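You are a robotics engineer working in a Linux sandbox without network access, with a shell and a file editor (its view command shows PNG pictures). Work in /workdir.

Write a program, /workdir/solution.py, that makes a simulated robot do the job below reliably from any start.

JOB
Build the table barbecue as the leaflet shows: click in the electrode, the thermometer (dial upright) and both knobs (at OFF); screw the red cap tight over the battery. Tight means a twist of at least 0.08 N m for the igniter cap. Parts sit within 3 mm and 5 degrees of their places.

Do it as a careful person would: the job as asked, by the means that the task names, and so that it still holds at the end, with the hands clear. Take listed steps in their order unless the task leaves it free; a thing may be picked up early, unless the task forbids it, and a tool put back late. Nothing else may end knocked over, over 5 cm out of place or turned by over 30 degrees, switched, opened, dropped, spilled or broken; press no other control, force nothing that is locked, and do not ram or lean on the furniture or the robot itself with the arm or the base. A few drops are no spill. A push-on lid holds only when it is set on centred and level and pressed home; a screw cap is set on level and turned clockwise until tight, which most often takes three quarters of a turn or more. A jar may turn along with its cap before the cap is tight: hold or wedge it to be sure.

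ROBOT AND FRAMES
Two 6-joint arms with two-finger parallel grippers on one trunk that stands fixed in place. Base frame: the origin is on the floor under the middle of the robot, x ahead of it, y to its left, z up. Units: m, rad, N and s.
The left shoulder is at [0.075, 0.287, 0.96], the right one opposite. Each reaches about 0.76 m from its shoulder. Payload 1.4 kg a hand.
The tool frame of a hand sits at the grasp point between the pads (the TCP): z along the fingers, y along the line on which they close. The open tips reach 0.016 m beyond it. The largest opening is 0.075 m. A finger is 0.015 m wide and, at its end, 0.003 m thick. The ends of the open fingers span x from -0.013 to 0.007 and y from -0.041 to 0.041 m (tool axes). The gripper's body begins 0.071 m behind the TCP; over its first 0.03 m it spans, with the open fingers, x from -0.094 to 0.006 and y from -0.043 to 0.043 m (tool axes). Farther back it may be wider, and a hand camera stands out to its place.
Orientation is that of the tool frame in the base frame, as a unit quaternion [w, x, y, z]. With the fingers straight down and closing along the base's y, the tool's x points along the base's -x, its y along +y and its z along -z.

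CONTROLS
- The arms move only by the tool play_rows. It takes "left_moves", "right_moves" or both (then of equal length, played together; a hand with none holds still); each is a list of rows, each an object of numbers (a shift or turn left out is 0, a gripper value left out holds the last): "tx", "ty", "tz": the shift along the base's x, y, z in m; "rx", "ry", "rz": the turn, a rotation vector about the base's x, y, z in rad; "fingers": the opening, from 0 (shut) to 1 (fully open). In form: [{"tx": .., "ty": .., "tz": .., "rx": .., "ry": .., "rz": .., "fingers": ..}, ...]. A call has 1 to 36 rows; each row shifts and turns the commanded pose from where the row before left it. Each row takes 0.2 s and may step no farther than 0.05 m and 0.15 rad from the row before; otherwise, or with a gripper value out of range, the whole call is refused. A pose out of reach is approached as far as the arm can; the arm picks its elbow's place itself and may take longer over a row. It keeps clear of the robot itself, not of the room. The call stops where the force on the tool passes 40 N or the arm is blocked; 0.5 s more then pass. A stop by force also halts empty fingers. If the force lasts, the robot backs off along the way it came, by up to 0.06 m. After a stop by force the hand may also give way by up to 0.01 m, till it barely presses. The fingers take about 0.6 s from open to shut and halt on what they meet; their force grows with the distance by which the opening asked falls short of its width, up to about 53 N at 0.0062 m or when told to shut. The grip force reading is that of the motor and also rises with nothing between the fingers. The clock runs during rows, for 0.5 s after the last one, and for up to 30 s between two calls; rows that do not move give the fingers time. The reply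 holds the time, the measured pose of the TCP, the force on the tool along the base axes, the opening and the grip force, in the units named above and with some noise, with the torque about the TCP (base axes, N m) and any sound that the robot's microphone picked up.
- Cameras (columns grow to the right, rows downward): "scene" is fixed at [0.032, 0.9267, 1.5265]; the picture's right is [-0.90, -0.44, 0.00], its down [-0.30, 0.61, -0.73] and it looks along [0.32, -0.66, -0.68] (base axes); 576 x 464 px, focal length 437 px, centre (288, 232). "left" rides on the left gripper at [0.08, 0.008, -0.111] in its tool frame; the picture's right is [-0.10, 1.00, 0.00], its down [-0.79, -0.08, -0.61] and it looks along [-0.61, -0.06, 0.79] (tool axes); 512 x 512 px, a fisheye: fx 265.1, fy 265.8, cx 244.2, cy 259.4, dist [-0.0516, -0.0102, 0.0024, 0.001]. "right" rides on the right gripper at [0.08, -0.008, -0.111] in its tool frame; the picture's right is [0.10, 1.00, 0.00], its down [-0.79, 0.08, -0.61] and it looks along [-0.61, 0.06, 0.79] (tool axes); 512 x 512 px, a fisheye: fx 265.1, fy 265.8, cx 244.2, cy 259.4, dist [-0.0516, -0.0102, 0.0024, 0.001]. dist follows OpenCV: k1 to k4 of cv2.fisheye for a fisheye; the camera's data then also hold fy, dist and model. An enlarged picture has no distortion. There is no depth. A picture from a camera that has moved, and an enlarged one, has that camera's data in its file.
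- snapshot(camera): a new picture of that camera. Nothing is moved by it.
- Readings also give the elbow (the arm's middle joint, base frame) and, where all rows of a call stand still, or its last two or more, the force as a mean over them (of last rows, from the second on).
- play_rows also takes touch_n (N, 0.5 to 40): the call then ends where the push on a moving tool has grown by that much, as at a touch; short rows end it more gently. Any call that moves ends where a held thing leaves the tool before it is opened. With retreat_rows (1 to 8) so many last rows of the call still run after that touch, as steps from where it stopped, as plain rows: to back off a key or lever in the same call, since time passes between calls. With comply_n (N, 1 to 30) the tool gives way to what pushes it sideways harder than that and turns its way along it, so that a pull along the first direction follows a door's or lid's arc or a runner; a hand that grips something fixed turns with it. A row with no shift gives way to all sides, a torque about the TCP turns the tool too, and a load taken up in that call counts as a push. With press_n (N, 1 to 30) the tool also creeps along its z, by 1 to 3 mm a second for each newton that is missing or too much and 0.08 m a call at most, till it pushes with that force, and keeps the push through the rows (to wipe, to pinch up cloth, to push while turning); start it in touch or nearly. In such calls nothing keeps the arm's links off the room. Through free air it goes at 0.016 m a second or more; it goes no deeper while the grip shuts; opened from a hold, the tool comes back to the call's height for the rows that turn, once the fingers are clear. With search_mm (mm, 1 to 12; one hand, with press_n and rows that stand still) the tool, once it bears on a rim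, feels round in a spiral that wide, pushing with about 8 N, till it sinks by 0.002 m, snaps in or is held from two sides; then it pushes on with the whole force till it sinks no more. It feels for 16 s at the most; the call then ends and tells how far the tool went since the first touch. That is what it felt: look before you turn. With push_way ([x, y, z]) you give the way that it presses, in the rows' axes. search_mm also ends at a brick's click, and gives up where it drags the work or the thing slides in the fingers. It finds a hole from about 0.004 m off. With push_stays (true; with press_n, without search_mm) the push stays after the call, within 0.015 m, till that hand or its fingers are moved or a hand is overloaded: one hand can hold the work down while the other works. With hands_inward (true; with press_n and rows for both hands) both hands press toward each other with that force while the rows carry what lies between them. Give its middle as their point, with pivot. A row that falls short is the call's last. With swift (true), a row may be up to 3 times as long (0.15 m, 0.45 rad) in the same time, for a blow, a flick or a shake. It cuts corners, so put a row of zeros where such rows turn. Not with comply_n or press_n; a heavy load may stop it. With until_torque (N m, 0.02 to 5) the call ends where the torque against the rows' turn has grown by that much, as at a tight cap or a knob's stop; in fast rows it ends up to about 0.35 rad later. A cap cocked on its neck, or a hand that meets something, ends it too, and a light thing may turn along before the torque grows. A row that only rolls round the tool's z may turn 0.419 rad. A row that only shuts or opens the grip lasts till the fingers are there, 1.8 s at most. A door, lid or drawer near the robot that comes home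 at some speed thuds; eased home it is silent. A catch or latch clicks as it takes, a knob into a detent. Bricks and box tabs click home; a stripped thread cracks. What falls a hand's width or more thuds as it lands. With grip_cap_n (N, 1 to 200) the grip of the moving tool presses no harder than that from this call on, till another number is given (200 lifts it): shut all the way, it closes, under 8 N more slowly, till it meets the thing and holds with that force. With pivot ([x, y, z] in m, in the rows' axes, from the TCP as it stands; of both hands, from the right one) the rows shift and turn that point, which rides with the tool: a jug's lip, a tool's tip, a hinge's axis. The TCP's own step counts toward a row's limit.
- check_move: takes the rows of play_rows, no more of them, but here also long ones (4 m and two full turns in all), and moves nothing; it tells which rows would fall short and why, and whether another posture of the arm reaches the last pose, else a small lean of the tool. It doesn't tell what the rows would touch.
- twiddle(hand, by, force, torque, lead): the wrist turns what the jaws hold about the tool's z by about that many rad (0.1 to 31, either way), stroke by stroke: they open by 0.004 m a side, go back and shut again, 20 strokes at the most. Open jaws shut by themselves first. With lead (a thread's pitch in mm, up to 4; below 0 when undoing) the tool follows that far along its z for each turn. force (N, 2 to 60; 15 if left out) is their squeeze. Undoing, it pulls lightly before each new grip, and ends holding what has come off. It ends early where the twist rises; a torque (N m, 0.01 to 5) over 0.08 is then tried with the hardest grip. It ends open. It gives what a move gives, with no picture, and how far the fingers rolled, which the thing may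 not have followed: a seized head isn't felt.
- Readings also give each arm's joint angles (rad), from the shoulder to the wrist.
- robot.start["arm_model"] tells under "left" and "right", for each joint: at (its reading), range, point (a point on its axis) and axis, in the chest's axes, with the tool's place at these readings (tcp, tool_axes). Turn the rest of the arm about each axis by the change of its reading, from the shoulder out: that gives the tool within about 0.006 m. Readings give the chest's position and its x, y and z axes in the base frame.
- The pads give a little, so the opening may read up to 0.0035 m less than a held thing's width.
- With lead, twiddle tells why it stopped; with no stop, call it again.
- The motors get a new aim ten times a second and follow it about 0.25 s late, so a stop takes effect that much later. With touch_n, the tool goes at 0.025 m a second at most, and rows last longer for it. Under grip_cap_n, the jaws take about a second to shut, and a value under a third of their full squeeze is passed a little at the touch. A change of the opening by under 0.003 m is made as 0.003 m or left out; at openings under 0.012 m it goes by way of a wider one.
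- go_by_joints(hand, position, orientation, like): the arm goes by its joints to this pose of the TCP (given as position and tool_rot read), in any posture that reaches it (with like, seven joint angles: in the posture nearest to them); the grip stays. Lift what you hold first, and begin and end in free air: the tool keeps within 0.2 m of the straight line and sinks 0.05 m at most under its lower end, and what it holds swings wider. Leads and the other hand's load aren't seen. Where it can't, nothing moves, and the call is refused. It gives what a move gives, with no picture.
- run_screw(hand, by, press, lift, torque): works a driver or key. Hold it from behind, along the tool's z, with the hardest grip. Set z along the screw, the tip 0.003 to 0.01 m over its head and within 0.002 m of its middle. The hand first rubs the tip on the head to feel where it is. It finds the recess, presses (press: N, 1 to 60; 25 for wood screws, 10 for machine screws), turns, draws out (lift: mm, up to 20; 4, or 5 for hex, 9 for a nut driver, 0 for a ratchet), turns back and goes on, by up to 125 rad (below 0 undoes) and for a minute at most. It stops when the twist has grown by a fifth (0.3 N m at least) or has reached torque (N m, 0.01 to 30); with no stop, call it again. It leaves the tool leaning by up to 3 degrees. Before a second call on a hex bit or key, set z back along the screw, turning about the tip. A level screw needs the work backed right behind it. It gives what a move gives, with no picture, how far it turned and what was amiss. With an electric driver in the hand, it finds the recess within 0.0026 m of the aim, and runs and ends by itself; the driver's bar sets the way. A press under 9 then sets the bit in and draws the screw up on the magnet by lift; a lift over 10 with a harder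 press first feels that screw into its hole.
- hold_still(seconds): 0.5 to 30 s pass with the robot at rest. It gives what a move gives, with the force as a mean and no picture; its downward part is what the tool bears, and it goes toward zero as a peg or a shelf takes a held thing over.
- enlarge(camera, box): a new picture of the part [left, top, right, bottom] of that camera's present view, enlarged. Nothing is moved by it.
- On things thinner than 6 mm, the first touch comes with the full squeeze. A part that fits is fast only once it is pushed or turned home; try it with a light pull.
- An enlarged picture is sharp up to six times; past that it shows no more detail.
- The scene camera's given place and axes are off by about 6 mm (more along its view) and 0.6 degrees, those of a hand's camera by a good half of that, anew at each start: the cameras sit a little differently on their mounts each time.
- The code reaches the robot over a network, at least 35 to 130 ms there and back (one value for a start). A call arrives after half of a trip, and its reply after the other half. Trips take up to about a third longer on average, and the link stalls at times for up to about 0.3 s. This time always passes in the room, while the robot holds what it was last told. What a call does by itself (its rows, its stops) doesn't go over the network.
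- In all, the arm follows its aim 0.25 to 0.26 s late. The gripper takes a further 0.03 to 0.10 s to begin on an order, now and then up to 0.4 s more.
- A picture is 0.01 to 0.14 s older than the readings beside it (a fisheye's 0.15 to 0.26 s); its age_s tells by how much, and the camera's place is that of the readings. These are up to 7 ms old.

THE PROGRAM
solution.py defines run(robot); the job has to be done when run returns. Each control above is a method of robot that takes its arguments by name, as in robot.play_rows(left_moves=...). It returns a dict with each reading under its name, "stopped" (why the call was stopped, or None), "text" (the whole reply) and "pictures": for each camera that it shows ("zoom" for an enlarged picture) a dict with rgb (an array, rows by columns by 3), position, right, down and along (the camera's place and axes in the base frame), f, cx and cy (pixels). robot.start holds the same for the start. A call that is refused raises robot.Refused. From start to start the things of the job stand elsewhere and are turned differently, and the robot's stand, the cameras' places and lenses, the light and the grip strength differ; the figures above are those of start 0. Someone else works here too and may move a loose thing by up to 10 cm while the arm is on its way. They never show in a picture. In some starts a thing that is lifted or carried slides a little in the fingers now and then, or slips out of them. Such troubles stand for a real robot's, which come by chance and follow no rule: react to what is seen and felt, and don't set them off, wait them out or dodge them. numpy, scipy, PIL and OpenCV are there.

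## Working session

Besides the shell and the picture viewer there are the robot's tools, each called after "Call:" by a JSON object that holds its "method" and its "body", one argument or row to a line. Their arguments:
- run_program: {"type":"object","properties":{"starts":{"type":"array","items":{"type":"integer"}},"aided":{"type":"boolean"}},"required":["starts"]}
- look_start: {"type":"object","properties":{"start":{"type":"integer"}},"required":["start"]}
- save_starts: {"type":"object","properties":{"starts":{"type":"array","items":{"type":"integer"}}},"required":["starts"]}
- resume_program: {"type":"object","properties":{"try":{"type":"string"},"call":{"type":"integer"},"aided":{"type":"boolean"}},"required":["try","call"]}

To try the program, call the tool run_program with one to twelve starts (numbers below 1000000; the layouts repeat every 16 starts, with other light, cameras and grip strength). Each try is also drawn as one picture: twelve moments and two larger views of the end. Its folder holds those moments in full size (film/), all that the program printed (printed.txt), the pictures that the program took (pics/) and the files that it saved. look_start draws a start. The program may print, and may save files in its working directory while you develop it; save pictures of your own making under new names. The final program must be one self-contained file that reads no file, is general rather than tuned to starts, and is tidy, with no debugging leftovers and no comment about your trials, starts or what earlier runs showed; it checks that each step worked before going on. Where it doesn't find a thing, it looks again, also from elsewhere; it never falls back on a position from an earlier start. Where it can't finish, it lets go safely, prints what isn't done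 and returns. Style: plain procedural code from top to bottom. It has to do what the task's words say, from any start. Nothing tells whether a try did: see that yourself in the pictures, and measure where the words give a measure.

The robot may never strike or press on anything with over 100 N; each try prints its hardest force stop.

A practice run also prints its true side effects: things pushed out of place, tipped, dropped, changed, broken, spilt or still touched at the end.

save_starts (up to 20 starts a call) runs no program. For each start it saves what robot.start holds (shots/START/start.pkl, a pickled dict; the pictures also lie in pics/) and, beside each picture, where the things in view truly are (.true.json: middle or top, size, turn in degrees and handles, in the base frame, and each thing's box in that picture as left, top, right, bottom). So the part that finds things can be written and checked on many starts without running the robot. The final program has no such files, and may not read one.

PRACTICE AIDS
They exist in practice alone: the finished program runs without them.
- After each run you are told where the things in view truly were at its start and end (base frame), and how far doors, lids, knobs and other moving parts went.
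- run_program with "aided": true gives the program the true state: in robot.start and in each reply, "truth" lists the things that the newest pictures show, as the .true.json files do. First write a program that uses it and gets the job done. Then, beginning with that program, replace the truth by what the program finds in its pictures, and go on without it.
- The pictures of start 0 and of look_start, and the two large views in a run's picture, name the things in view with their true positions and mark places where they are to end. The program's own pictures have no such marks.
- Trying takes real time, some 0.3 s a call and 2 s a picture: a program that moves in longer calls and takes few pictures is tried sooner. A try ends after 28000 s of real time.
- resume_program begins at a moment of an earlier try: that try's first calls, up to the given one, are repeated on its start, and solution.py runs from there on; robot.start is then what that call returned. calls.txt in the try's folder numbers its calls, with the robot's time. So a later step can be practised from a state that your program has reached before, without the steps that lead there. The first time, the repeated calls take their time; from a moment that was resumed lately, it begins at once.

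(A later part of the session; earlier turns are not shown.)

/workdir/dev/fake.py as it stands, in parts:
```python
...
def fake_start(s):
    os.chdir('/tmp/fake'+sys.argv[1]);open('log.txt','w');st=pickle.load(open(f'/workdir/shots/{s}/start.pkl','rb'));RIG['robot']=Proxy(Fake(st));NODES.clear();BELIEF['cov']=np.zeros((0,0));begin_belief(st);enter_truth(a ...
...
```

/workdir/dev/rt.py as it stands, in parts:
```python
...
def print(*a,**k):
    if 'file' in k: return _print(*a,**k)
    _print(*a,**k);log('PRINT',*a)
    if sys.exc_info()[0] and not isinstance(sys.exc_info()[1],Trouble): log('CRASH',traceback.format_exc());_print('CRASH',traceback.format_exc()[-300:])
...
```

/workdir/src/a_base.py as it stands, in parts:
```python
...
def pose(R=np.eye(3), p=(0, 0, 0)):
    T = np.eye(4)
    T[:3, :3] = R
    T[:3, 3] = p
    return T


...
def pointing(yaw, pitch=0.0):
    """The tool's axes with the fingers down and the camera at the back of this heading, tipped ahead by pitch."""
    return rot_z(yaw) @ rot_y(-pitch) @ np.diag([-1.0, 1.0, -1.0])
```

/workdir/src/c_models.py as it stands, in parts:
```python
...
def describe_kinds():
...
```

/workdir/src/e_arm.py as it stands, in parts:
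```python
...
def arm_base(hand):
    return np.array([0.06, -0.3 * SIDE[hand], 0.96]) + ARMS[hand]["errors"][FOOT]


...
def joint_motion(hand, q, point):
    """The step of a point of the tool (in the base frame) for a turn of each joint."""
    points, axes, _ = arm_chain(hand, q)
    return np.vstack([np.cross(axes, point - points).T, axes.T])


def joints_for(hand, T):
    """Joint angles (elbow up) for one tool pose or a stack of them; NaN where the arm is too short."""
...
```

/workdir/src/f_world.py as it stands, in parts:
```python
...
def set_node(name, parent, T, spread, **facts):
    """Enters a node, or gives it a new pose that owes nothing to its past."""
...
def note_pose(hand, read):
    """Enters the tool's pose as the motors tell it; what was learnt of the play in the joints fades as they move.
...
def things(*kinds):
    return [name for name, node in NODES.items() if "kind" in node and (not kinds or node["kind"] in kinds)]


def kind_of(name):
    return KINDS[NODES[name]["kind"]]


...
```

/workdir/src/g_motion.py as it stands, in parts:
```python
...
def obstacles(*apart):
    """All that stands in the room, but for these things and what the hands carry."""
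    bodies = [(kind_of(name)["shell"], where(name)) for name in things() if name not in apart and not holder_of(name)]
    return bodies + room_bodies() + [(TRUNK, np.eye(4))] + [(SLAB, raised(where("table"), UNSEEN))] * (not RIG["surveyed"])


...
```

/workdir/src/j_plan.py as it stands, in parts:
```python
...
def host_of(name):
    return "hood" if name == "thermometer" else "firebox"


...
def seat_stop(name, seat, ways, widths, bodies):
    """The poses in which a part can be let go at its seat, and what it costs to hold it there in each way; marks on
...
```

```bash
cd /workdir; cat src/m_job.py; cat src/g_motion.py
```

```text
# ---------------------------------------------------------------- the job

ATTEMPTS = 7
LAID = ("cup", "burner", "tent", "grate", "hood")
STARTED = ("cap", "thermometer")
IN_SEAT = doubt(0.7, 0.4, 0.5, 0.6)


def seat_miss(name, seat):
    """How far a part is from its seat, as a share of the 3 mm and 5 degrees that are allowed."""
    facts, T = kind_of(name), inverse(where(host_of(name))) @ where(name)
    middle = (facts["shell"]["low"] + facts["shell"]["high"]) / 2 * UP
    turned_by = min(norm(step_to(S, T)[3:]) for S in alike(facts, seat))
    return max(norm(carry(T, middle) - carry(seat, middle)) / (3 * MM),
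               (tilt_of(T) if facts["turns"] == ROUND else turned_by) / (5 * DEG))


def check_layer(kind_name, hand, newest=None):
    """Looks at the seated parts of a kind; one that does not sit right has to be done again. Tells whether all showed.

    Too little of the battery stands out of its well to measure it finely."""
    lens, shown = picture(hand), True
    take_bearings(lens)
    for name in things(kind_name):
        if NODES[name]["seat"] is None:
            continue
        if name != newest and share_in_view(name, lens) < 0.4:
            shown = False
            continue
        seen = observe(name, lens, tries=10)
        if (name == newest or not seen) and look_closely(name, hand):
            seen = True
        if not seen and observe(name, lens, 2, 12, 0.33 if kind_name == "grate" else 0.42) is False:
            lose(name, True)
        elif seat_miss(name, NODES[name]["seat"]) > (3 if name == "battery" else 1):
            NODES[name]["seat"] = None
    return shown


def check_seated(name, hand):
    """Looks at a part that was let go at its seat, and at its fellows."""
    kind_name = NODES[name]["kind"]
    if not check_layer(kind_name, hand, name) and all(kind != kind_name for kind, _ in open_seats()):
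        travel(hand, view_of(hand, middle_of("firebox")))
        check_layer(kind_name, hand)
    if name not in things() or NODES[name]["seat"] is None:
        raise Trouble("it does not sit right")


def make_fast(name, seat, release):
    """Turns and presses home the held part, which stands in its seat, and lets go; tells whether it is done.

    The cap and the thermometer are left standing where one grip is not enough or something goes wrong."""
    hand, host = holder_of(name), host_of(name)
    try:
        done = NODES[name]["kind"] not in MARKS or "snap" in RIG["heard"] or set_upright(name, seat)
        if done and rule_of(name)["press"]:
            press_home(name, seat)
        if name == "cap":
            screw_tight(name, release)
    except Trouble:
        if name in STARTED and name in things():
            let_go(name, hand, host, 7 * MM)
        raise
    let_go(name, hand, host, 7 * MM)
    if done:
        rest = min(alike(kind_of(name), seat), key=lambda T: norm(step_to(T, seat if name in STARTED else release)[3:]))
        set_node(name, host, rest, IN_SEAT, wander=3 * SEATED, seat=seat)
        RIG["daring"] = 0.0
    if rule_of(name)["press"] or name == "cap":
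        look_at(name, hand)
    else:
        check_seated(name, hand)
    return done


def started(name, seat):
    """Whether a part that is not to be pulled out again stands in its seat already."""
    if name not in STARTED or NODES[name]["parent"] != host_of(name):
        return False
    error = seat_error(name, seat)
    return norm(error[:2]) < 4 * MM and error[2] < 17 * MM and tilt_of(where(name)) < 12 * DEG


def pick_up(name, seat):
    """Takes a loose part, or pushes it aside or rights it first; returns the plan if it holds the part now."""
    plan = plan_move(name, seat)
    direct = plan["cramped"] if plan["cost"] < NEVER else NEVER
    fetch = plan_fetch(name) if name in FALLEN or direct >= NEVER else dict(cost=NEVER)
    best = min(direct, fetch["cost"] + 4)
    if best > 3.5 + 8 * (name in FALLEN) and NODES[name]["parent"] == "table" and middle_of(name)[2] < table_height() + 0.03:
        push = plan_push(name)
        if push["cost"] < min(best - 2 * kind_of(name)["pushes"], NEVER) - 1.5:
            return push_aside(name, push)
    if best >= NEVER:
        RIG["daring"] = min(RIG["daring"] + 0.35, 1)
        if name in FALLEN:
            lose(name)
        else:
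            scan_from(HANDS[int(middle_of(name)[1] < -0.03)], middle_of(name), CHANCE.uniform(-0.6, 0.6))
        raise Trouble("there is no way to hold it")
    if best < direct:
        if take(name, fetch):
            set_down(name, *plan_rest(name))
        return None
    if not plan["seated"] and plan["host"] == "table":
        scan_from(plan["hand"], (where("table") @ plan["pose"])[:3, 3], 0.0)
        if LOST or name not in things():
            return None
    RIG["grip"] = plan
    if not take(name, plan):
        return None
    if plan["seated"] and NODES[name]["kind"] in MARKS:
        find_marks(name, plan["hand"])
        return plan_move(name, seat)
    return plan


def fit_part(name, seat):
    """Brings one part to its seat, by way of a push or a new grip where that is needed, unless it has to be sought."""
    for _ in range(9):
        if LOST or name not in things():
            return
        if started(name, seat):
            RIG["grip"] = plan = plan_turn(name, seat)
            if plan["cost"] >= NEVER:
                raise Trouble("there is no way to turn it")
            if grasp(name, plan) and make_fast(name, seat, seat):
                return
            continue
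        plan = plan_move(name, seat) if holder_of(name) else pick_up(name, seat)
        if not plan:
            continue
        if plan["cost"] >= NEVER:
            set_down(name, *plan_rest(name))
        elif plan["seated"]:
            feed_in(name, plan["pose"])
            if make_fast(name, seat, plan["pose"]):
                return
        else:
            set_down(name, plan["host"], plan["pose"])
    raise Trouble("no grip brings it to its seat")


def choose_part(kind_name, seat):
    """The part for a seat: one that is under way already, or else the handiest."""
    def loose():
        return [name for name in things(kind_name) if NODES[name]["seat"] is None]

    if LOST or not loose() or not things("firebox"):
        search(["firebox"] + names_of(kind_name) * (not loose()))
    if not loose() or not things("firebox"):
        raise Trouble("it is not to be found")
    names = [name for name in loose() if NODES[name]["parent"] != "table" or name in FALLEN] or loose()
    return names[0] if len(names) == 1 else min(names, key=lambda name: plan_move(name, seat)["cost"])


def recover(kind_name, attempt):
    """After a mishap the grip that was tried is shunned, and the robot backs off and takes its bearings anew."""
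    plan = RIG.pop("grip", None)
    if plan:
        facts = KINDS[kind_name]
        near = np.array([norm(step_to(T, facts["tools"][plan["way"]]) * (9, 9, 9, 1, 1, 1)) < 0.15 for T in facts["tools"]])
        facts["shunned"][HANDS.index(plan["hand"]), near] += 1.0
    hand = busy_hand()
    back_off(hand)
    if not LOST and things("firebox") and load_of(hand) != "hood":
        scan_from(hand, middle_of("firebox"), 0.3 * attempt * (-1) ** attempt)
        laid = [NODES[name]["kind"] for kind in LAID for name in things(kind) if NODES[name]["seat"] is not None]
        if laid and laid[-1] != "hood":
            check_layer(laid[-1], hand)
    if load_of(hand) and (attempt % 2 or NODES[load_of(hand)]["astray"]):
        set_down(load_of(hand), *plan_rest(load_of(hand)))


def open_seats():
    """The seats that are still empty, in the leaflet's order; of those for one kind, the far ones come first."""
    ahead = where("firebox")[0, :3] if "firebox" in NODES else np.zeros(3)
    return [(kind_name, seat) for kind_name, rule in SEATS.items()
            for seat in sorted(rule["seats"], key=lambda seat: -round(ahead[0]) * seat[0, 3])
            if not any(np.array_equal(NODES[name]["seat"], seat) for name in things(kind_name))]


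def assemble():
    """Fills seat after seat; a mishap is followed by a new attempt, till one kind of part has had too many."""
    mishaps = dict.fromkeys(SEATS, 0)
    for _ in range(80):
        if not open_seats():
            return
        kind_name, seat = open_seats()[0]
        try:
            fit_part(choose_part(kind_name, seat), seat)
            RIG.pop("grip", None)
        except Exception as trouble:
            print(f"{kind_name}: {trouble}")
            try:
                recover(kind_name, mishaps[kind_name])
            except Exception as further:
                print(f"{kind_name}: {further}")
            mishaps[kind_name] += 1
            if mishaps[kind_name] >= ATTEMPTS + len(SEATS[kind_name]["seats"]):
                return


def clear_hands():
    for hand in (busy_hand(), other(busy_hand())):
        for step in (back_off, lambda hand: load_of(hand) and set_down(load_of(hand), *plan_rest(load_of(hand))),
                     lambda hand: travel(hand, PARKED[hand], False)):
            try:
                step(hand)
            except Exception as trouble:
                print(f"{hand} hand: {trouble}")


def run(robot):
    RIG["robot"] = robot
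    describe_kinds()
    begin_belief(robot.start)
    for hand in HANDS:
        find_own_fingers(hand, dict(ARMS[hand]["lens"], hand=hand))
    try:
        find_stand()
        survey((0, 0.5, -0.5), set(missing()) - {"rack"})
        RIG["surveyed"] = True
        assemble()
    except Exception as trouble:
        print(trouble)
    clear_hands()
    undone = [kind_name for kind_name, _ in open_seats()]
    print("Not done: " + ", ".join(undone) if undone else "The barbecue is built.")
# ---------------------------------------------------------------- moving an arm

RIG = {"heard": "", "surveyed": False, "daring": 0.0}
SLAB = shell([block(0, 0, 2000, 2000, -500, 0, "table")], 9000)
TRUNK = shell([block(30, 0, 135, 440, 760, 858, "hand"), block(-55, 0, 45, 45, 840, 1600, "hand")]
              + [lathe([(66, 840), (66, 1000)], "hand", 60, y, sides=12) for y in (-300, 300)], 9000)
CUPBOARD = shell([block(-107, -841, 160, 350, 453, 1200, "green"), block(-192, -841, 35, 330, 437, 453, "white"),
                  block(-287, -841, 20, 60, 480, 650, "steel")], 9000)
UNKNOWN_ROOM = shell([block(830, -600, 500, 450, 1150, 2000, "table"), block(1000, 0, 550, 2000, 0, 2000, "table")], 9000)
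TABLETOP = np.array([(x, y, 0) for x in (-0.488, 0.06) for y in (-0.5, 0.485)])
UNSEEN = 0.11
SETTLING = 0.016
PARKED = {"left": pose(pointing(0.8), (0.22, 0.48, 0.97)), "right": pose(pointing(-0.8), (0.23, -0.49, 0.89))}


class Trouble(Exception):
    """A step did not go as planned."""


def call(control, **arguments):
    try:
        reply = getattr(RIG["robot"], control)(**arguments)
    except RIG["robot"].Refused as refusal:
        raise Trouble(f"the robot refused a move: {refusal}")
    note_readings(reply)
    RIG["heard"] += " " + (reply.get("heard") or "")
    return reply


def row_of(step):
    return dict(zip(("tx", "ty", "tz", "rx", "ry", "rz"), np.asarray(step, float).tolist()))


def play(hand, rows, **options):
    """Plays rows, in as many calls as it takes, and tells why they were stopped, if they were."""
    for first in range(0, len(rows), 36):
        stopped, load = call("play_rows", **{hand + "_moves": rows[first:first + 36]}, **options)["stopped"], load_of(hand)
        if stopped:
            ARMS[hand]["heading"] = np.zeros(6)
        if load and ("left the tool" in (stopped or "") or ARMS[hand]["gap"] < NODES[load]["width"] - 6 * MM):
            lose(load, True)
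            raise Trouble("it slipped out")
        if stopped:
            return stopped
    return None


def set_fingers(hand, gap, squeeze=200, wait=1):
    play(hand, [{"fingers": float(np.clip(gap / WIDEST, 0, 1))}] + [{}] * wait, grip_cap_n=squeeze)


def drive(hand, path, pace=1.0, wait=1, **options):
    """Goes through these true joint angles; each joint is led by as much as its friction holds it back.

    The error of the readings changes fast near a straight elbow and settles slowly, so the rows are shorter there."""
    arm, commands = ARMS[hand], []
    heading, before = arm["heading"], arm["heading"]
    for k, q in enumerate(path):
        if k:
            ahead = path[min(k + 3, len(path) - 1)] - path[k - 1]
            heading = np.where(abs(ahead) > 0.3 * FRICTION, np.sign(ahead), heading)
        commands.append(forward(hand, q - joint_errors(hand, q)[0] + (heading - before) * arm["friction"]))
    arm["heading"] = heading
    strain = joints_for(hand, np.array([shift(*arm["errors"][FOOT]) @ forward(hand, q) for q in path])) - path

    def share(a, b):
        return max(row_share(step_to(commands[a], commands[b])) / pace,
                   np.nan_to_num(abs(strain[b] - strain[a]).max() / SETTLING, nan=1.5))

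    rows, last = [], 0
    for k in range(1, len(path)):
        if k == len(path) - 1 or share(last, k + 1) > 1:
            count = 1 + int(share(last, k))
            rows += [row_of(step_to(commands[last], commands[k]) / count)] * count
            last = k
    return play(hand, rows + [{}] * wait, **options)


def row_share(step):
    return max(norm(step[:3]) / 0.045, norm(step[3:]) / 0.14)


def straight(hand, aim):
    """The joint angles along a straight line of the tool; NaN where it is out of reach."""
    start = where(hand)
    step = step_to(start, aim)
    return joints_for(hand, np.array([nudge(start, step * t) for t in np.linspace(0, 1, 2 + int(4 * row_share(step)))]))


def glide(hand, aim, pace=0.5, **options):
    path = straight(hand, aim)
    if np.isnan(path).any():
        raise Trouble("out of reach")
    return drive(hand, path, pace, **options)


def lifted(hand, height):
    """The tool's pose this much higher up, with a slight lean if the arm has no room for it otherwise."""
    T = raised(where(hand), height)
    axis, leans = unit(np.cross(T[:3, 3] - arm_base(hand), UP)), np.linspace(-4, 4, 9) * height
    aims = np.array([nudge(T, np.r_[0, 0, 0, lean * axis]) for lean in leans])
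    return aims[np.argmax(np.minimum(arm_room(hand, joints_for(hand, aims)), 0.03) - 0.01 * abs(leans))]


def offset_to(hand, aim, points):
    """The shift that takes the middle of these points of the tool to where the aim puts it."""
    return (carry(aim, points) - carry(where(hand), points)).mean(0)


def shove(hand, points, move, wrist=(0, 0, 0)):
    """A short move of these points of the tool by the three big joints, while the wrist's joints turn as given.

    What a joint falls short by when it turns back teaches its friction."""
    arm, q, step = ARMS[hand], true_joints(hand), np.r_[0.0, 0, 0, wrist]
    goal = carry(forward(hand, q), points).mean(0) + move
    for _ in range(4):
        point = carry(forward(hand, q + step), points).mean(0)
        step[:3] += np.linalg.solve(joint_motion(hand, q + step, point)[:3, :3], goal - point)
    if norm(point - goal) > MM or arm_room(hand, q + step) < -0.12:
        raise Trouble("out of reach")
    heading, before, force = arm["heading"], arm["encoders"] + arm["lag"], arm["force"]
    drive(hand, [q, q + step], 0.4, 2)
    if norm(arm["force"] - force) < 6:
        short = (step - arm["encoders"] - arm["lag"] + before) * arm["heading"] * (arm["heading"] * heading < 0)
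        arm["friction"] = np.clip(arm["friction"] + 0.2 * short, 0.2 * FRICTION, 3 * FRICTION)


def wrist_turns(hand, aim, lean, twist):
    """What the wrist's joints have to turn by, as far as the arm has room for it, leaving out what is within this
    lean, or this twist about the vertical."""
    q, path = true_joints(hand), straight(hand, aim)
    leaflet = off_leaflet(hand, np.nan_to_num(path))
    fine = (arm_room(hand, path) > min(arm_room(hand, q) - 0.006, 0.045)) & (leaflet > min(leaflet[0] - 2 * MM, 0))
    step = path[max(np.argmin(np.r_[fine, False]) - 1, 0)] - q
    left = np.r_[0, 0, 0, np.where(abs(step[3:5]) < lean * np.array([1, 0.6]), step[3:5], 0), 0]
    about_vertical = joint_motion(hand, q, aim[:3, 3])[5]
    if abs(about_vertical[5]) > 0.4:
        step[5] += about_vertical @ left / about_vertical[5]
    return (step - left)[3:] * (1, 1, abs(step[5]) > twist)


def home_in(hand, aim, points, tolerance, lean=2 * DEG, twist=1.5 * DEG, tries=6):
    """Small corrections until the tool is at the aim; tells whether it was there already. Height counts less."""
    for turn in range(tries):
        move, wrist = offset_to(hand, aim, points), wrist_turns(hand, aim, lean, twist)
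        if norm(move * (1, 1, 0.35)) < tolerance and not wrist.any():
            return turn == 0
        shove(hand, points, move * np.interp(norm(move), (MM, 4 * MM), (0.7, 0.95)), 0.9 * wrist)
    return False


def lower(hand, aim, points, stride=0.0025, up=UP, leeway=1.0):
    """Goes down in short strides that also take out the drift, till it is at the aim or comes to rest on something.

    The wrist, which sticks most, is kept still over the first of them; if they drift beyond the leeway, it gives up."""
    arm, stalls, behind, spent = ARMS[hand], 0, 0.0, np.zeros(3)
    free, start = arm["force"] @ up + 3, -offset_to(hand, aim, points) @ up
    while stalls < 2 and arm["force"] @ up < free + 4:
        move = offset_to(hand, aim, points)
        height = -move @ up
        if height < 0.7 * MM:
            return True
        if height > start - 8 * MM and norm(move + height * up) > leeway:
            return False
        down = min(stride, height + 0.5 * MM)
        aside = (np.clip(spent + 0.6 * (move + height * up), -3 * MM, 3 * MM) - spent) * (stalls == 0)
        spent += aside
        level = shift(*(height - down) * up) @ aim
        wrist = wrist_turns(hand, level, 3 * DEG, 2 * DEG)
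        bend = (straight(hand, level)[-1] - true_joints(hand))[3]
        if not wrist[0] and bend * arm["heading"][3] > 0 and height < start - 7 * MM:
            wrist[0] = np.clip(bend, -4.5 * down, 4.5 * down)
        shove(hand, points, aside - down * up, wrist)
        sunk = height + offset_to(hand, aim, points) @ up
        stalls = stalls + 1 if sunk < 0.4 * down else 0
        behind = max(behind + down - sunk, 0) * (sunk < 0.8 * down)
        if not behind:
            free = arm["force"] @ up
    if behind > 2 * MM:
        shove(hand, points, (behind - 2 * MM) * up)
    return True


def room_bodies():
    """The wall that the leaflet's stand is backed against, and the cupboard that hangs on it."""
    if not things("stand"):
        return [(UNKNOWN_ROOM, np.eye(4))]
    return [(SLAB, where("stand") @ pose(rot_y(-np.pi / 2), (0.055, 0, 0))), (CUPBOARD, where("stand"))]


def off_leaflet(hand, postures):
    """How far the forearm and the wrist keep from the leaflet in these postures."""
    return clearance(forearm_points(hand, postures), [(kind_of(name)["shell"], where(name)) for name in things("stand")])


def within_table(points):
    """How far these points lie inside the edge of the table."""
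    local = carry(inverse(where("stand")), points)[..., :2]
    return np.minimum(local - TABLETOP[0, :2], TABLETOP[-1, :2] - local).min(-1)


def obstacles(*apart):
    """All that stands in the room, but for these things and what the hands carry."""
    bodies = [(kind_of(name)["shell"], where(name)) for name in things() if name not in apart and not holder_of(name)]
    return bodies + room_bodies() + [(TRUNK, np.eye(4))] + [(SLAB, raised(where("table"), UNSEEN))] * (not RIG["surveyed"])


def surroundings(hand):
    """All that an arm has to keep clear of when it travels."""
    return obstacles() + [(SLAB, where("table")), (hand_at(ARMS[other(hand)]["gap"])["shell"], where(other(hand)))]


def arm_dots(hand, postures):
    """Dots on the hand, on what it carries and round the wrist and the forearm, for each posture."""
    dots = hand_at(ARMS[hand]["gap"])["shell"]["dots"][::2]
    load = load_of(hand)
    if load:
        held = kind_of(load)["shell"]["dots"]
        dots = np.vstack([dots, carry(NODES[load]["T"], held[::1 + len(held) // 300])])
    return np.array([np.vstack([carry(forward(hand, q), dots), forearm_points(hand, q)]) for q in postures])


def route(hand, goal, margin):
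    """Joint angles along a free way to this posture: direct, or else from two random trees that grow together."""
    start, bodies = true_joints(hand), surroundings(hand)
    reach = np.array([0.5, 0.5, 0.4, 0.25, 0.2, 0.15])
    ends = np.array([start, goal])
    rooms = np.array([clearance(arm_dots(hand, ends), [body]) for body in bodies])
    rooms = np.minimum(rooms, np.maximum(rooms.min(0), 2 * MM))
    rooms = np.minimum(0.75 * rooms, rooms - MM)

    def between(a, b):
        return np.linspace(a, b, 2 + int(norm((b - a) * reach) / 0.01))

    def free(postures, growth):
        dots, away = arm_dots(hand, postures).astype(np.float32), growth * norm((postures[:, None] - ends) * reach)
        return all((clearance(dots, [body], margin + MM) >= np.minimum((room + away).min(1), margin)).all()
                   for body, room in zip(bodies, rooms))

    def open_way(a, b, growth=0.15):
        """Near its ends a way may be as tight as they are."""
        postures = between(a, b)[1:]
        return all(free(postures[k::4], growth) for k in (2, 0, 1, 3) if k < len(postures))

    def over(q, height):
        """A posture with the tool at least this high, drawn in towards the shoulder if it has to be."""
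        T = forward(hand, q)
        inward = unit((arm_base(hand) - T[:3, 3]) * (1, 1, 0))
        ups = joints_for(hand, np.array([shift(*inward * d) @ raised(T, max(height - T[2, 3], 0)) for d in np.arange(8) / 100]))
        return ups[np.argmax(np.minimum(arm_room(hand, ups), 0.06))]

    way = [start, goal] if open_way(start, goal) else None
    for height in table_height() + np.arange(0.06, 0.3, 0.02):
        a, b = over(start, height), over(goal, height)
        if not way and arm_room(hand, np.array([a, b])).min() > 0 and open_way(a, b):
            way = [start, a, b, goal] if open_way(start, a, 0.02) and open_way(b, goal, 0.02) else None
    pick = np.random.default_rng(0)
    trees = [[[start]], [[goal]]]
    for turn in range(500):
        if way:
            break
        own, far = trees[turn % 2], trees[1 - turn % 2]
        towards = start + pick.random() * (goal - start) + pick.standard_normal(6) * 0.5 - (0, 0.3, 0, 0, 0, 0)
        branch = min(own, key=lambda chain: norm((chain[-1] - towards) * reach))
        step = towards - branch[-1]
        q = branch[-1] + step * min(1, pick.choice((0.02, 0.06, 0.15)) / norm(step * reach))
        if arm_room(hand, q) > 0.04 and open_way(branch[-1], q):
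            own.append(branch + [q])
            facing = min(far, key=lambda chain: norm((chain[-1] - q) * reach))
            if open_way(q, facing[-1]):
                way = (own[-1] + facing[::-1])[::-1 if turn % 2 else 1]
    if not way:
        if margin < 0.01:
            raise Trouble("no free way")
        return route(hand, goal, margin * 0.6)
    legs, k = [], 0
    while k < len(way) - 1:
        last = next(j for j in range(len(way) - 1, k, -1) if j == k + 1 or open_way(way[k], way[j]))
        legs.append(between(way[k], way[last]))
        k = last
    return legs


def arm_room(hand, q):
    """The room to the joints' stops as the motors read them, and to the arm's full length."""
    foot, swing, upper, lower = ARMS[hand]["errors"][FOOT], SIDE[hand] * q[..., 0], q[..., 1], q[..., 1] + q[..., 2]
    out = UPPER_ARM * np.sin(upper) + FOREARM[0] * np.cos(lower) + FOREARM[2] * np.sin(lower)
    up = UPPER_ARM * np.cos(upper) + FOREARM[2] * np.cos(lower) - FOREARM[0] * np.sin(lower)
    spare = UPPER_ARM + norm(FOREARM) - np.hypot(out + foot[0] * np.cos(swing) + foot[1] * np.sin(swing), up + foot[2])
    return np.fmin(joint_room(q - ARMS[hand]["errors"][ZEROS]), spare / 0.07)


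def follow(hand, leg, wait):
    """Goes along one leg of a route, and tells whether the arm was stopped. Through tight places it feels its way
    bit by bit, and takes out the drift before each bit."""
    tight, k = clearance(arm_dots(hand, leg), surroundings(hand), 0.02) < 0.011, 1
    while k < len(leg):
        count = np.argmax(np.r_[tight[k:] != tight[k], True])
        if tight[k]:
            count, pace, options = min(count, 4), 0.2, dict(wait=2, touch_n=15)
            home_in(hand, forward(hand, leg[k - 1]), np.zeros((1, 3)), 2 * MM, tries=2)
            if norm(step_to(where(hand), forward(hand, leg[k - 1]))[:3]) > 9 * MM:
                return True
        else:
            pace, options = 0.6 if load_of(hand) else 0.9, dict(wait=wait if k + count == len(leg) else 2)
        if drive(hand, np.vstack([true_joints(hand), leg[k:k + count]]), pace, **options):
            return True
        k += count
    return False


def travel(hand, aim, alone=True, gap=None):
    """Takes the tool to a pose in free air; the other arm first gets out of the way. A heavy load makes the arm sag."""
    if alone and norm(where(other(hand))[:3, 3] - PARKED[other(hand)][:3, 3]) > 0.04:
        travel(other(hand), PARKED[other(hand)], False)
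    goal, load = joints_for(hand, aim), load_of(hand)
    if arm_room(hand, goal) < 0:
        raise Trouble("out of reach")
    if gap is not None:
        set_fingers(hand, gap, wait=0)
    legs = route(hand, goal, 0.035 if load and (load == "hood" or NODES[load]["astray"]) else 0.02)
    if any(follow(hand, leg, 3 if leg is legs[-1] else 1) for leg in legs):
        raise Trouble("the arm met something on its way")
    if row_share(step_to(where(hand), aim)) > (0.9 if load == "hood" else 0.6):
        raise Trouble("the arm fell short")



def busy_hand():
    return max(HANDS, key=lambda hand: norm(where(hand)[:3, 3] - PARKED[hand][:3, 3]))


def back_off(hand):
    """Opens a hand that holds nothing, and lifts it clear of what is near."""
    if not load_of(hand):
        set_fingers(hand, ARMS[hand]["gap"] + 0.008)
    for _ in range(5):
        above, q = lifted(hand, 0.02), true_joints(hand)
        dots = arm_dots(hand, [q])
        if dots[0, :, 2].min() > table_height() + 0.14 or arm_room(hand, joints_for(hand, above)) < min(arm_room(hand, q), 0.02):
            return
        if clearance(dots + 0.02 * UP, room_bodies())[0] < 0.01 or glide(hand, above, 0.2, wait=0):
            return
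```

```bash
cd /workdir; pkill -f fake.py; grep -n -v '^[ 0-9]*\. ' /tmp/fake0/log.txt | tail -40 | cut -c1-200; cat src/e_arm.py
```

```text
3876:6166  2382  LET_GO tent 3
3880:6169  2385 PLAN_FETCH tent 3
3881:6169  2385 TAKE tent 3 left cost 0.4
3882:6169  2385  TRAVEL left [387.   7. 788.] tilt 20
3885:6171  2386  home_in 0 calls [-0.  0. -0.] -> [-0.  0. -0.] rot [ 0.  0. -0.]
3887:6172  2387  home_in 0 calls [-0.  0. -0.] -> [-0.  0. -0.] rot [0. 0. 0.]
3888:6173  2388    > [ 0. -0. -4.] did [ 0. -0. -4.] at [ 0. -0.  8.] F [0 0 0] 
3889:6174  2388    > [-0.  0. -4.] did [-0.  0. -4.] at [ 0. -0.  4.] F [0 0 0] 
3890:6175  2389    > [-0.  0. -4.] w [-1.  0. -0.] did [-0.  0. -4.] at [-0.  0. -0.] F [0 0 0] 
3891:6175  2389  lower 3 calls [-0.  0. 12.] -> [-0.  0. -0.] rot [ 0.3  0.4 -0. ]
3895:6178  2391  held -0.0 -0.0 0.0 |0.0 -0.5 -0.0
3896:6178  2391 SET_DOWN tent 3 table [390.   5.   0.]
3897:6178  2391  TRAVEL left [387.   7. 788.] tilt 20
3899:6179  2391  home_in 0 calls [-0. -0. -0.] -> [-0. -0. -0.] rot [-0.  0. -0.]
3901:6181  2393    > [-0. -0. -2.] did [ 0. -0. -2.] at [ 0. -0.  5.] F [0 0 0] 
3902:6182  2394    > [-0.  0. -2.] did [-0.  0. -2.] at [ 0. -0.  3.] F [0 0 0] 
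3903:6183  2394    > [-0.  0. -2.] did [-0.  0. -2.] at [ 0. -0.  1.] F [0 0 0] 
3904:6184  2395    > [-0.   0.  -1.5] did [-0.   0.  -1.5] at [ 0.  -0.  -0.5] F [0 0 0] 
3905:6184  2395  lower 4 calls [0. 0. 7.] -> [ 0.  -0.  -0.5] rot [0.4 0.5 0. ]
3906:6184  2395  LET_GO tent 3
3910:6187  2397 PLAN_FETCH tent 3
3911:6187  2397 TAKE tent 3 left cost 0.3
3912:6187  2397  TRAVEL left [389.   6. 788.] tilt 10
3915:6189  2398  home_in 0 calls [-0. -0. -0.] -> [-0. -0. -0.] rot [-0.  0. -0.]
3917:6190  2399  home_in 0 calls [ 0.  0. -0.] -> [ 0.  0. -0.] rot [ 0. -0.  0.]
3918:6191  2400    > [-0. -0. -4.] did [ 0. -0. -4.] at [ 0. -0.  8.] F [0 0 0] 
3919:6192  2401    > [-0.  0. -4.] did [-0.  0. -4.] at [ 0. -0.  4.] F [0 0 0] 
3920:6193  2401    > [-0.  0. -4.] w [-1.  0. -0.] did [-0.  0. -4.] at [-0.  0. -0.] F [0 0 0] 
3921:6193  2401  lower 3 calls [ 0.  0. 12.] -> [-0.  0. -0.] rot [0.2 0.3 0. ]
3925:6196  2403  held -0.0 -0.0 0.0 |0.0 -0.4 -0.0
3926:6196  2403 SET_DOWN tent 3 table [390.   5.   0.]
3927:6196  2403  TRAVEL left [389.   5. 788.] tilt 10
3929:6197  2404  home_in 0 calls [-0. -0. -0.] -> [-0. -0. -0.] rot [-0.  0. -0.]
3931:6199  2405    > [-0. -0. -2.] did [ 0. -0. -2.] at [ 0. -0.  5.] F [0 0 0] 
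3932:6200  2406    > [-0.  0. -2.] did [-0.  0. -2.] at [ 0. -0.  3.] F [0 0 0] 
3933:6201  2407    > [-0.  0. -2.] did [-0.  0. -2.] at [ 0. -0.  1.] F [0 0 0] 
3934:6202  2407    > [-0.   0.  -1.5] did [-0.   0.  -1.5] at [ 0.  -0.  -0.5] F [0 0 0] 
3935:6202  2407  lower 4 calls [0. 0. 7.] -> [ 0.  -0.  -0.5] rot [0.3 0.4 0. ]
3936:6202  2407  LET_GO tent 3
3940:6205  2410 PLAN_FETCH tent 3
# ---------------------------------------------------------------- the arms

HANDS = ("left", "right")
FRICTION = np.array([0.11, 0.27, 0.08, 0.5, 0.42, 0.45]) * DEG
ARMS = {hand: dict(errors=np.zeros(18), heading=np.zeros(6), flank=np.zeros(6), lag=np.zeros(6), friction=FRICTION)
        for hand in HANDS}
ZEROS, SAG, SLOP, FOOT = slice(0, 6), slice(6, 9), slice(9, 15), slice(15, 18)
SIDE = {"left": -1.0, "right": 1.0}
JOINT_LOW = np.array([-2.583, -1.536, 0.035, -1.536, 0.035, -2.059])
JOINT_HIGH = np.array([3.019, 2.059, 3.054, 1.536, 3.107, 2.059])
SHOULDER, UPPER_ARM, FOREARM, WRIST = 0.02, 0.264, np.array([-0.06, 0, 0.245]), 0.074
WRIST_TO_TCP = np.array([0.044, 0, 0.1663])
FOREARM_OUTLINE = [(-112, 35), (-112, 18), (-75, -8), (-40, -35), (0, -40), (-25, 90), (-30, 180), (-22, 245), (-60, 282),
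                   (-102, 262), (-104, 215), (-92, 175), (-92, 110), (-100, 60), (-112, 35)]
FOREARM_DOTS = MM * np.array([(x, y, z) for a, b in itertools.pairwise(np.array(FOREARM_OUTLINE))
                              for x, z in np.linspace(a, b, 1 + int(norm(a - b) / 22), False) for y in (-35, 0, 35)])
MOTOR_DOTS = np.vstack([(-x, 0, WRIST) + 0.033 * unit(np.array(list(itertools.product((-1, 0, 1), repeat=3)), float))[::2]
                        for x in (0.03, 0.055)])


def other(hand):
    return HANDS[hand == "left"]


def arm_base(hand):
    return np.array([0.06, -0.3 * SIDE[hand], 0.96]) + ARMS[hand]["errors"][FOOT]


def arm_chain(hand, q):
    """A point on each joint's axis, the axes and the tool's pose."""
    s = SIDE[hand]
    R1 = rot_z(s * q[0])
    R4 = R1 @ rot_y(q[1] + q[2] + q[3])
    R5 = R4 @ rot_x(s * q[4])
    R = R5 @ rot_y(q[5]) @ [[1, 0, 0], [0, 0, s], [0, -s, 0]]
    points = np.cumsum([arm_base(hand), R1[:, 0] * SHOULDER, (R1 @ rot_y(q[1]))[:, 2] * UPPER_ARM,
                        R1 @ rot_y(q[1] + q[2]) @ FOREARM, R4[:, 2] * WRIST, np.zeros(3)], 0)
    axes = np.array([s * UP, R1[:, 1], R1[:, 1], R1[:, 1], s * R4[:, 0], R5[:, 1]])
    return points, axes, pose(R, points[5] + R @ WRIST_TO_TCP)


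def forward(hand, q):
    return arm_chain(hand, q)[2]


def joint_motion(hand, q, point):
    """The step of a point of the tool (in the base frame) for a turn of each joint."""
    points, axes, _ = arm_chain(hand, q)
    return np.vstack([np.cross(axes, point - points).T, axes.T])


def joints_for(hand, T):
    """Joint angles (elbow up) for one tool pose or a stack of them; NaN where the arm is too short."""
    s = SIDE[hand]
    R = T[..., :3, :3]
    w = T[..., :3, 3] - R @ WRIST_TO_TCP - arm_base(hand)
    swing = np.arctan2(w[..., 1], w[..., 0])
    c, n = np.cos(swing)[..., None], np.sin(swing)[..., None]
    outward, sideways = c * R[..., 0, :] + n * R[..., 1, :], c * R[..., 1, :] - n * R[..., 0, :]
    q5 = np.arccos(np.clip(s * sideways[..., 2], -1, 1))
    q6 = np.arctan2(s * sideways[..., 0], sideways[..., 1])
    pitch = np.arctan2(outward[..., 2], R[..., 2, 2]) % (2 * np.pi)
    r = np.hypot(w[..., 0], w[..., 1]) - SHOULDER - WRIST * np.sin(pitch)
    u = w[..., 2] - WRIST * np.cos(pitch)
    fore = norm(FOREARM)
    cosine = (r * r + u * u - UPPER_ARM ** 2 - fore ** 2) / (2 * UPPER_ARM * fore)
    bend = np.arccos(np.where(abs(cosine) < 1, cosine, np.nan))
    q2 = np.arctan2(r, u) - np.arctan2(fore * np.sin(bend), UPPER_ARM + fore * np.cos(bend))
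    q3 = bend + np.arctan2(-FOREARM[0], FOREARM[2])
    return np.stack([s * swing, q2, q3, pitch - q2 - q3, q5, q6], -1)


def forearm_points(hand, q):
    """Dots on the beak of the elbow, on the forearm and on the wrist's motor, for one posture or a stack of them."""
    swing, slopes = SIDE[hand] * q[..., :1], np.cumsum(q[..., 1:4], -1)[..., None]
    out, up, dots = SHOULDER + UPPER_ARM * np.sin(slopes[..., 0, :]), UPPER_ARM * np.cos(slopes[..., 0, :]), []
    for k, link in ((1, FOREARM_DOTS), (2, MOTOR_DOTS)):
        (x, y, z), sine, cosine = link.T, np.sin(slopes[..., k, :]), np.cos(slopes[..., k, :])
        far, high = out + x * cosine + z * sine, up + z * cosine - x * sine
        dots.append(np.stack([far * np.cos(swing) - y * np.sin(swing), far * np.sin(swing) + y * np.cos(swing), high], -1))
        out, up = out + FOREARM[0] * cosine + FOREARM[2] * sine, up + FOREARM[2] * cosine - FOREARM[0] * sine
    return arm_base(hand) + np.concatenate(dots, -2)


def joint_room(q):
    """How far (rad) a posture is from the nearest joint stop and from a straight elbow."""
    room = np.minimum(np.minimum(q - JOINT_LOW, JOINT_HIGH - q).min(-1), (q[..., 2] - 0.5) / 2)
    return np.where(np.isnan(room), -1, room)
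```

```bash
cd /workdir; grep -E '^[0-9]+ +[0-9]+ [A-Z]' /tmp/fake0/log.txt | grep -v -E 'PLAN_FETCH tent 3|TAKE tent 3|SET_DOWN tent 3' | tail -20 | cut -c1-200; grep -E '^[0-9]+ +[0-9]+ [A-Z]' /tmp/fake0/log.txt | grep 'tent 3' | head -20; cat > dev/t101.py <<'E'
import sys
sys.argv=[sys.argv[0],'x']+sys.argv[1:]
__name__='x'
exec(open('/workdir/dev/fake.py').read())
describe_kinds()
for q4 in (0,-4,-7):
  for s in range(16):
    for a in ARMS.values(): a['errors'][:]=0
    fake_start(s)
    for h,a in ARMS.items():
        z=np.r_[0,0,0,q4,0,0]*DEG;ah=arm_base(h)+(.32,0,-.06);a['errors'][FOOT]=-joint_motion(h,joints_for(h,pose(pointing(0),ah)),ah)[:3]@z;a['errors'][ZEROS]=z;note_pose(h,a['read'])
    out=[]
    for k in SEATS:
        for n,seat in zip(things(k),SEATS[k]['seats']):
            f=kind_of(n)
            c=seat_stop(n,seat,f['tools'],f['widths'],obstacles(n))['costs']
            out.append(f"{k[:3]} {c.min():.1f}")
            set_node(n,host_of(n),seat,SEATED,seat=seat)
    print(q4,s,np.round(ARMS['left']['errors'][FOOT]*1000),' '.join(out),flush=True)
E
OMP_NUM_THREADS=1 timeout 500 python dev/t101.py 2>&1 | cut -c1-220
```

```text
5058  1293 TAKE burner 1 left cost 0.4
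5070  1300 SET_DOWN burner 1 table [365.   5.   0.]
5079  1308 PRINT burner: no grip brings it to its seat
5079  1308 RECOVER burner
5085  1312 SKIPPED burner
5085  1312 TAKE burner 1 left cost 1.1
5095  1319 FEED_IN burner 1 roll 0
5126  1348 MAKE_FAST burner 1
5129  1353 PUSH_ASIDE tent 3
5142  1376 PUSH_ASIDE tent 3
5292  1513 PRINT tent: no grip brings it to its seat
5292  1513 RECOVER tent
5479  1686 PRINT tent: no grip brings it to its seat
5479  1686 RECOVER tent
5670  1879 PRINT tent: no grip brings it to its seat
5670  1879 RECOVER tent
5866  2089 PRINT tent: no grip brings it to its seat
5866  2089 RECOVER tent
6059  2280 PRINT tent: no grip brings it to its seat
6059  2280 RECOVER tent
5129  1353 PLAN_FETCH tent 3
5129  1353 PUSH_ASIDE tent 3
5142  1376 PLAN_FETCH tent 3
5142  1376 PUSH_ASIDE tent 3
5152  1387 PLAN_FETCH tent 3
5152  1387 TAKE tent 3 right cost 1.0
5161  1393 SET_DOWN tent 3 table [390.   5.   0.]
5172  1403 PLAN_FETCH tent 3
5172  1403 TAKE tent 3 right cost 0.2
5184  1419 SET_DOWN tent 3 table [390.   5.   0.]
5196  1437 PLAN_FETCH tent 3
5196  1437 TAKE tent 3 left cost 0.3
5208  1450 SET_DOWN tent 3 table [390.   5.   0.]
5217  1457 PLAN_FETCH tent 3
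5217  1457 TAKE tent 3 left cost 0.3
5226  1462 SET_DOWN tent 3 table [390.   5.   0.]
5235  1469 PLAN_FETCH tent 3
5235  1469 TAKE tent 3 left cost 0.2
5244  1475 SET_DOWN tent 3 table [390.   5.   0.]
5253  1481 PLAN_FETCH tent 3
0 0 [0. 0. 0.] ele 0.0 cup 0.0 bur 0.8 bur 0.7 ten 0.0 ten 1.9 ten 1.9 gra 0.0 gra 0.0 kno 0.0 kno 0.0 bat 0.0 cap 0.0 hoo 0.0 the 0.0
0 1 [0. 0. 0.] ele 0.0 cup 0.0 bur 1.5 bur 1.1 ten 0.0 ten 1.9 ten 1.9 gra 0.0 gra 0.0 kno 0.0 kno 0.0 bat 0.0 cap 0.0 hoo 0.0 the 0.0
0 2 [0. 0. 0.] ele 0.0 cup 0.0 bur 1.1 bur 0.8 ten 0.0 ten 1.9 ten 1.9 gra 0.0 gra 0.0 kno 0.0 kno 0.0 bat 0.0 cap 0.0 hoo 0.0 the 0.0
0 3 [0. 0. 0.] ele 0.0 cup 0.0 bur 1.8 bur 1.2 ten 0.0 ten 1.9 ten 1.9 gra 0.0 gra 0.0 kno 0.0 kno 0.0 bat 0.0 cap 0.0 hoo 0.0 the 0.0
0 4 [0. 0. 0.] ele 0.0 cup 0.0 bur 2.2 bur 0.7 ten 0.0 ten 2.6 ten 1.9 gra 0.0 gra 1000.0 kno 0.0 kno 0.6 bat 0.0 cap 0.1 hoo 0.0 the 0.0
0 5 [0. 0. 0.] ele 0.0 cup 0.0 bur 1.8 bur 0.8 ten 0.0 ten 2.1 ten 1.9 gra 0.0 gra 0.0 kno 0.0 kno 0.0 bat 0.0 cap 0.0 hoo 0.0 the 0.0
0 6 [0. 0. 0.] ele 0.0 cup 0.0 bur 0.6 bur 0.7 ten 0.0 ten 1.9 ten 1.9 gra 0.0 gra 0.0 kno 0.0 kno 0.0 bat 0.0 cap 0.0 hoo 0.0 the 0.0
0 7 [0. 0. 0.] ele 0.0 cup 0.0 bur 0.6 bur 0.7 ten 0.0 ten 1.9 ten 1.9 gra 0.0 gra 0.0 kno 0.0 kno 0.0 bat 0.0 cap 0.0 hoo 0.0 the 0.0
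0 8 [0. 0. 0.] ele 0.0 cup 0.0 bur 1.8 bur 1.3 ten 0.0 ten 1.9 ten 1.9 gra 0.0 gra 0.0 kno 0.0 kno 0.0 bat 0.0 cap 0.0 hoo 0.0 the 0.0
0 9 [0. 0. 0.] ele 0.0 cup 0.0 bur 0.6 bur 0.7 ten 0.0 ten 1.9 ten 1.9 gra 0.0 gra 0.0 kno 0.0 kno 0.0 bat 0.0 cap 0.0 hoo 0.0 the 0.0
0 10 [0. 0. 0.] ele 0.0 cup 0.0 bur 1.0 bur 0.7 ten 0.0 ten 1.9 ten 1.9 gra 0.0 gra 0.0 kno 0.0 kno 0.0 bat 0.0 cap 0.0 hoo 0.0 the 0.0
0 11 [0. 0. 0.] ele 0.0 cup 0.0 bur 0.6 bur 0.7 ten 0.0 ten 1.9 ten 1.9 gra 0.0 gra 0.0 kno 0.0 kno 0.0 bat 0.0 cap 0.0 hoo 0.0 the 0.0
0 12 [0. 0. 0.] ele 0.0 cup 0.0 bur 0.6 bur 0.7 ten 0.0 ten 1.9 ten 1.9 gra 0.0 gra 0.0 kno 0.0 kno 0.0 bat 0.0 cap 0.0 hoo 0.0 the 0.0
0 13 [0. 0. 0.] ele 0.0 cup 0.0 bur 1.8 bur 0.7 ten 0.0 ten 1.9 ten 1.9 gra 0.0 gra 0.0 kno 0.0 kno 0.0 bat 0.0 cap 0.0 hoo 0.0 the 0.0
0 14 [0. 0. 0.] ele 0.0 cup 0.0 bur 0.6 bur 3.2 ten 0.0 ten 1.9 ten 3.6 gra 0.0 gra 0.0 kno 0.0 kno 0.0 bat 0.0 cap 0.0 hoo 0.0 the 0.0
0 15 [0. 0. 0.] ele 0.0 cup 0.0 bur 0.9 bur 0.7 ten 0.0 ten 1.9 ten 1.9 gra 0.0 gra 0.0 kno 0.0 kno 0.0 bat 0.0 cap 0.0 hoo 0.0 the 0.0
-4 0 [-17.   0.   3.] ele 0.0 cup 0.0 bur 1.1 bur 0.7 ten 0.0 ten 1.9 ten 1.9 gra 0.0 gra 0.0 kno 0.0 kno 0.0 bat 0.0 cap 0.0 hoo 0.0 the 0.0
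-4 1 [-17.   0.   3.] ele 0.0 cup 0.0 bur 1.8 bur 1.5 ten 0.0 ten 1.9 ten 1.9 gra 0.0 gra 0.0 kno 0.0 kno 0.0 bat 0.0 cap 0.0 hoo 0.0 the 0.0
-4 2 [-17.   0.   3.] ele 0.0 cup 0.0 bur 1.8 bur 1.1 ten 0.0 ten 1.9 ten 1.9 gra 0.0 gra 0.0 kno 0.0 kno 0.0 bat 0.0 cap 0.0 hoo 0.0 the 0.0
-4 3 [-17.   0.   3.] ele 0.0 cup 0.0 bur 1.8 bur 1.8 ten 0.0 ten 2.0 ten 1.9 gra 0.0 gra 0.0 kno 0.0 kno 0.0 bat 0.0 cap 0.0 hoo 0.0 the 0.0
-4 4 [-17.   0.   3.] ele 0.0 cup 0.0 bur 3.9 bur 0.7 ten 0.0 ten 4.0 ten 1.9 gra 0.0 gra 1000.0 kno 0.0 kno 3.1 bat 0.0 cap 1.4 hoo 0.0 the 0.0
-4 5 [-17.   0.   3.] ele 0.0 cup 0.0 bur 1.8 bur 1.1 ten 0.0 ten 2.3 ten 1.9 gra 0.0 gra 0.0 kno 0.0 kno 0.0 bat 0.0 cap 0.0 hoo 0.0 the 0.0
-4 6 [-17.   0.   3.] ele 0.0 cup 0.0 bur 0.6 bur 0.7 ten 0.0 ten 1.9 ten 1.9 gra 0.0 gra 0.0 kno 0.0 kno 0.0 bat 0.0 cap 0.0 hoo 0.0 the 0.0
-4 7 [-17.   0.   3.] ele 0.0 cup 0.0 bur 0.7 bur 0.7 ten 0.0 ten 1.9 ten 1.9 gra 0.0 gra 0.0 kno 0.0 kno 0.0 bat 0.0 cap 0.0 hoo 0.0 the 0.0
-4 8 [-17.   0.   3.] ele 0.0 cup 0.0 bur 1.8 bur 1.8 ten 0.0 ten 2.1 ten 1.9 gra 0.0 gra 0.0 kno 0.0 kno 0.0 bat 0.0 cap 0.0 hoo 0.0 the 0.0
-4 9 [-17.   0.   3.] ele 0.0 cup 0.0 bur 0.7 bur 0.7 ten 0.0 ten 1.9 ten 1.9 gra 0.0 gra 0.0 kno 0.0 kno 0.0 bat 0.0 cap 0.0 hoo 0.0 the 0.0
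-4 10 [-17.   0.   3.] ele 0.0 cup 0.0 bur 1.2 bur 0.7 ten 0.0 ten 1.9 ten 1.9 gra 0.0 gra 0.0 kno 0.0 kno 0.0 bat 0.0 cap 0.0 hoo 0.0 the 0.0
-4 11 [-17.   0.   3.] ele 0.0 cup 0.0 bur 0.7 bur 0.7 ten 0.0 ten 1.9 ten 1.9 gra 0.0 gra 0.0 kno 0.0 kno 0.0 bat 0.0 cap 0.0 hoo 0.0 the 0.0
-4 12 [-17.   0.   3.] ele 0.0 cup 0.0 bur 0.6 bur 0.7 ten 0.0 ten 1.9 ten 1.9 gra 0.0 gra 0.0 kno 0.0 kno 0.0 bat 0.0 cap 0.0 hoo 0.0 the 0.0
-4 13 [-17.   0.   3.] ele 0.0 cup 0.0 bur 1.8 bur 0.9 ten 0.0 ten 1.9 ten 1.9 gra 0.0 gra 0.0 kno 0.0 kno 0.0 bat 0.0 cap 0.0 hoo 0.0 the 0.0
-4 14 [-17.   0.   3.] ele 0.0 cup 0.0 bur 0.6 bur 1.7 ten 0.0 ten 1.9 ten 1.8 gra 0.0 gra 0.0 kno 0.0 kno 0.0 bat 0.0 cap 0.0 hoo 0.0 the 0.0
-4 15 [-17.   0.   3.] ele 0.0 cup 0.0 bur 1.1 bur 0.7 ten 0.0 ten 1.9 ten 1.9 gra 0.0 gra 0.0 kno 0.0 kno 0.0 bat 0.0 cap 0.0 hoo 0.0 the 0.0
-7 0 [-29.   0.   5.] ele 0.0 cup 0.0 bur 1.4 bur 1.1 ten 0.0 ten 1.9 ten 1.9 gra 0.0 gra 0.0 kno 0.0 kno 0.0 bat 0.0 cap 0.0 hoo 0.0 the 0.0
-7 1 [-29.   0.   5.] ele 0.0 cup 0.0 bur 1.8 bur 1.8 ten 0.0 ten 1.9 ten 1.9 gra 0.0 gra 0.0 kno 0.0 kno 0.0 bat 0.0 cap 0.0 hoo 0.0 the 0.0
-7 2 [-29.   0.   5.] ele 0.0 cup 0.0 bur 1.8 bur 1.4 ten 0.0 ten 1.9 ten 1.9 gra 0.0 gra 0.0 kno 0.0 kno 0.0 bat 0.0 cap 0.0 hoo 0.0 the 0.0
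-7 3 [-29.   0.   5.] ele 0.0 cup 0.0 bur 1.8 bur 1.8 ten 0.0 ten 2.1 ten 1.9 gra 0.0 gra 0.0 kno 0.0 kno 0.0 bat 0.0 cap 0.0 hoo 0.0 the 0.0
-7 4 [-29.   0.   5.] ele 0.0 cup 0.5 bur 1000.0 bur 0.7 ten 0.0 ten 1000.0 ten 1.9 gra 0.0 gra 1000.0 kno 0.0 kno 4.3 bat 0.0 cap 1000.0 hoo 0.0 the 0.0
-7 5 [-29.   0.   5.] ele 0.0 cup 0.0 bur 1.9 bur 1.4 ten 0.0 ten 2.8 ten 1.9 gra 0.0 gra 0.0 kno 0.0 kno 0.0 bat 0.0 cap 0.0 hoo 0.0 the 0.0
-7 6 [-29.   0.   5.] ele 0.0 cup 0.0 bur 0.6 bur 0.7 ten 0.0 ten 1.9 ten 1.9 gra 0.0 gra 0.0 kno 0.0 kno 0.0 bat 0.0 cap 0.0 hoo 0.0 the 0.0
-7 7 [-29.   0.   5.] ele 0.0 cup 0.0 bur 1.1 bur 0.7 ten 0.0 ten 1.9 ten 1.9 gra 0.0 gra 0.0 kno 0.0 kno 0.0 bat 0.0 cap 0.0 hoo 0.0 the 0.0
-7 8 [-29.   0.   5.] ele 0.0 cup 0.0 bur 1.8 bur 1.8 ten 0.0 ten 2.1 ten 1.9 gra 0.0 gra 0.0 kno 0.0 kno 0.0 bat 0.0 cap 0.0 hoo 0.0 the 0.0
-7 9 [-29.   0.   5.] ele 0.0 cup 0.0 bur 0.7 bur 0.7 ten 0.0 ten 1.9 ten 1.9 gra 0.0 gra 0.0 kno 0.0 kno 0.0 bat 0.0 cap 0.0 hoo 0.0 the 0.0
-7 10 [-29.   0.   5.] ele 0.0 cup 0.0 bur 1.8 bur 0.9 ten 0.0 ten 1.9 ten 1.9 gra 0.0 gra 0.0 kno 0.0 kno 0.0 bat 0.0 cap 0.0 hoo 0.0 the 0.0
-7 11 [-29.   0.   5.] ele 0.0 cup 0.0 bur 1.1 bur 0.7 ten 0.0 ten 1.9 ten 1.9 gra 0.0 gra 0.0 kno 0.0 kno 0.0 bat 0.0 cap 0.0 hoo 0.0 the 0.0
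-7 12 [-29.   0.   5.] ele 0.0 cup 0.0 bur 0.6 bur 0.7 ten 0.0 ten 1.9 ten 1.9 gra 0.0 gra 0.0 kno 0.0 kno 0.0 bat 0.0 cap 0.0 hoo 0.0 the 0.0
-7 13 [-29.   0.   5.] ele 0.0 cup 0.0 bur 1.8 bur 1.1 ten 0.0 ten 1.9 ten 1.9 gra 0.0 gra 0.0 kno 0.0 kno 0.0 bat 0.0 cap 0.0 hoo 0.0 the 0.0
-7 14 [-29.   0.   5.] ele 0.0 cup 0.0 bur 0.6 bur 2.4 ten 0.0 ten 1.9 ten 2.6 gra 0.0 gra 0.0 kno 0.0 kno 0.0 bat 0.0 cap 0.0 hoo 0.0 the 0.0
-7 15 [-29.   0.   5.] ele 0.0 cup 0.0 bur 1.6 bur 1.0 ten 0.0 ten 1.9 ten 1.9 gra 0.0 gra 0.0 kno 0.0 kno 0.0 bat 0.0 cap 0.0 hoo 0.0 the 0.0
```

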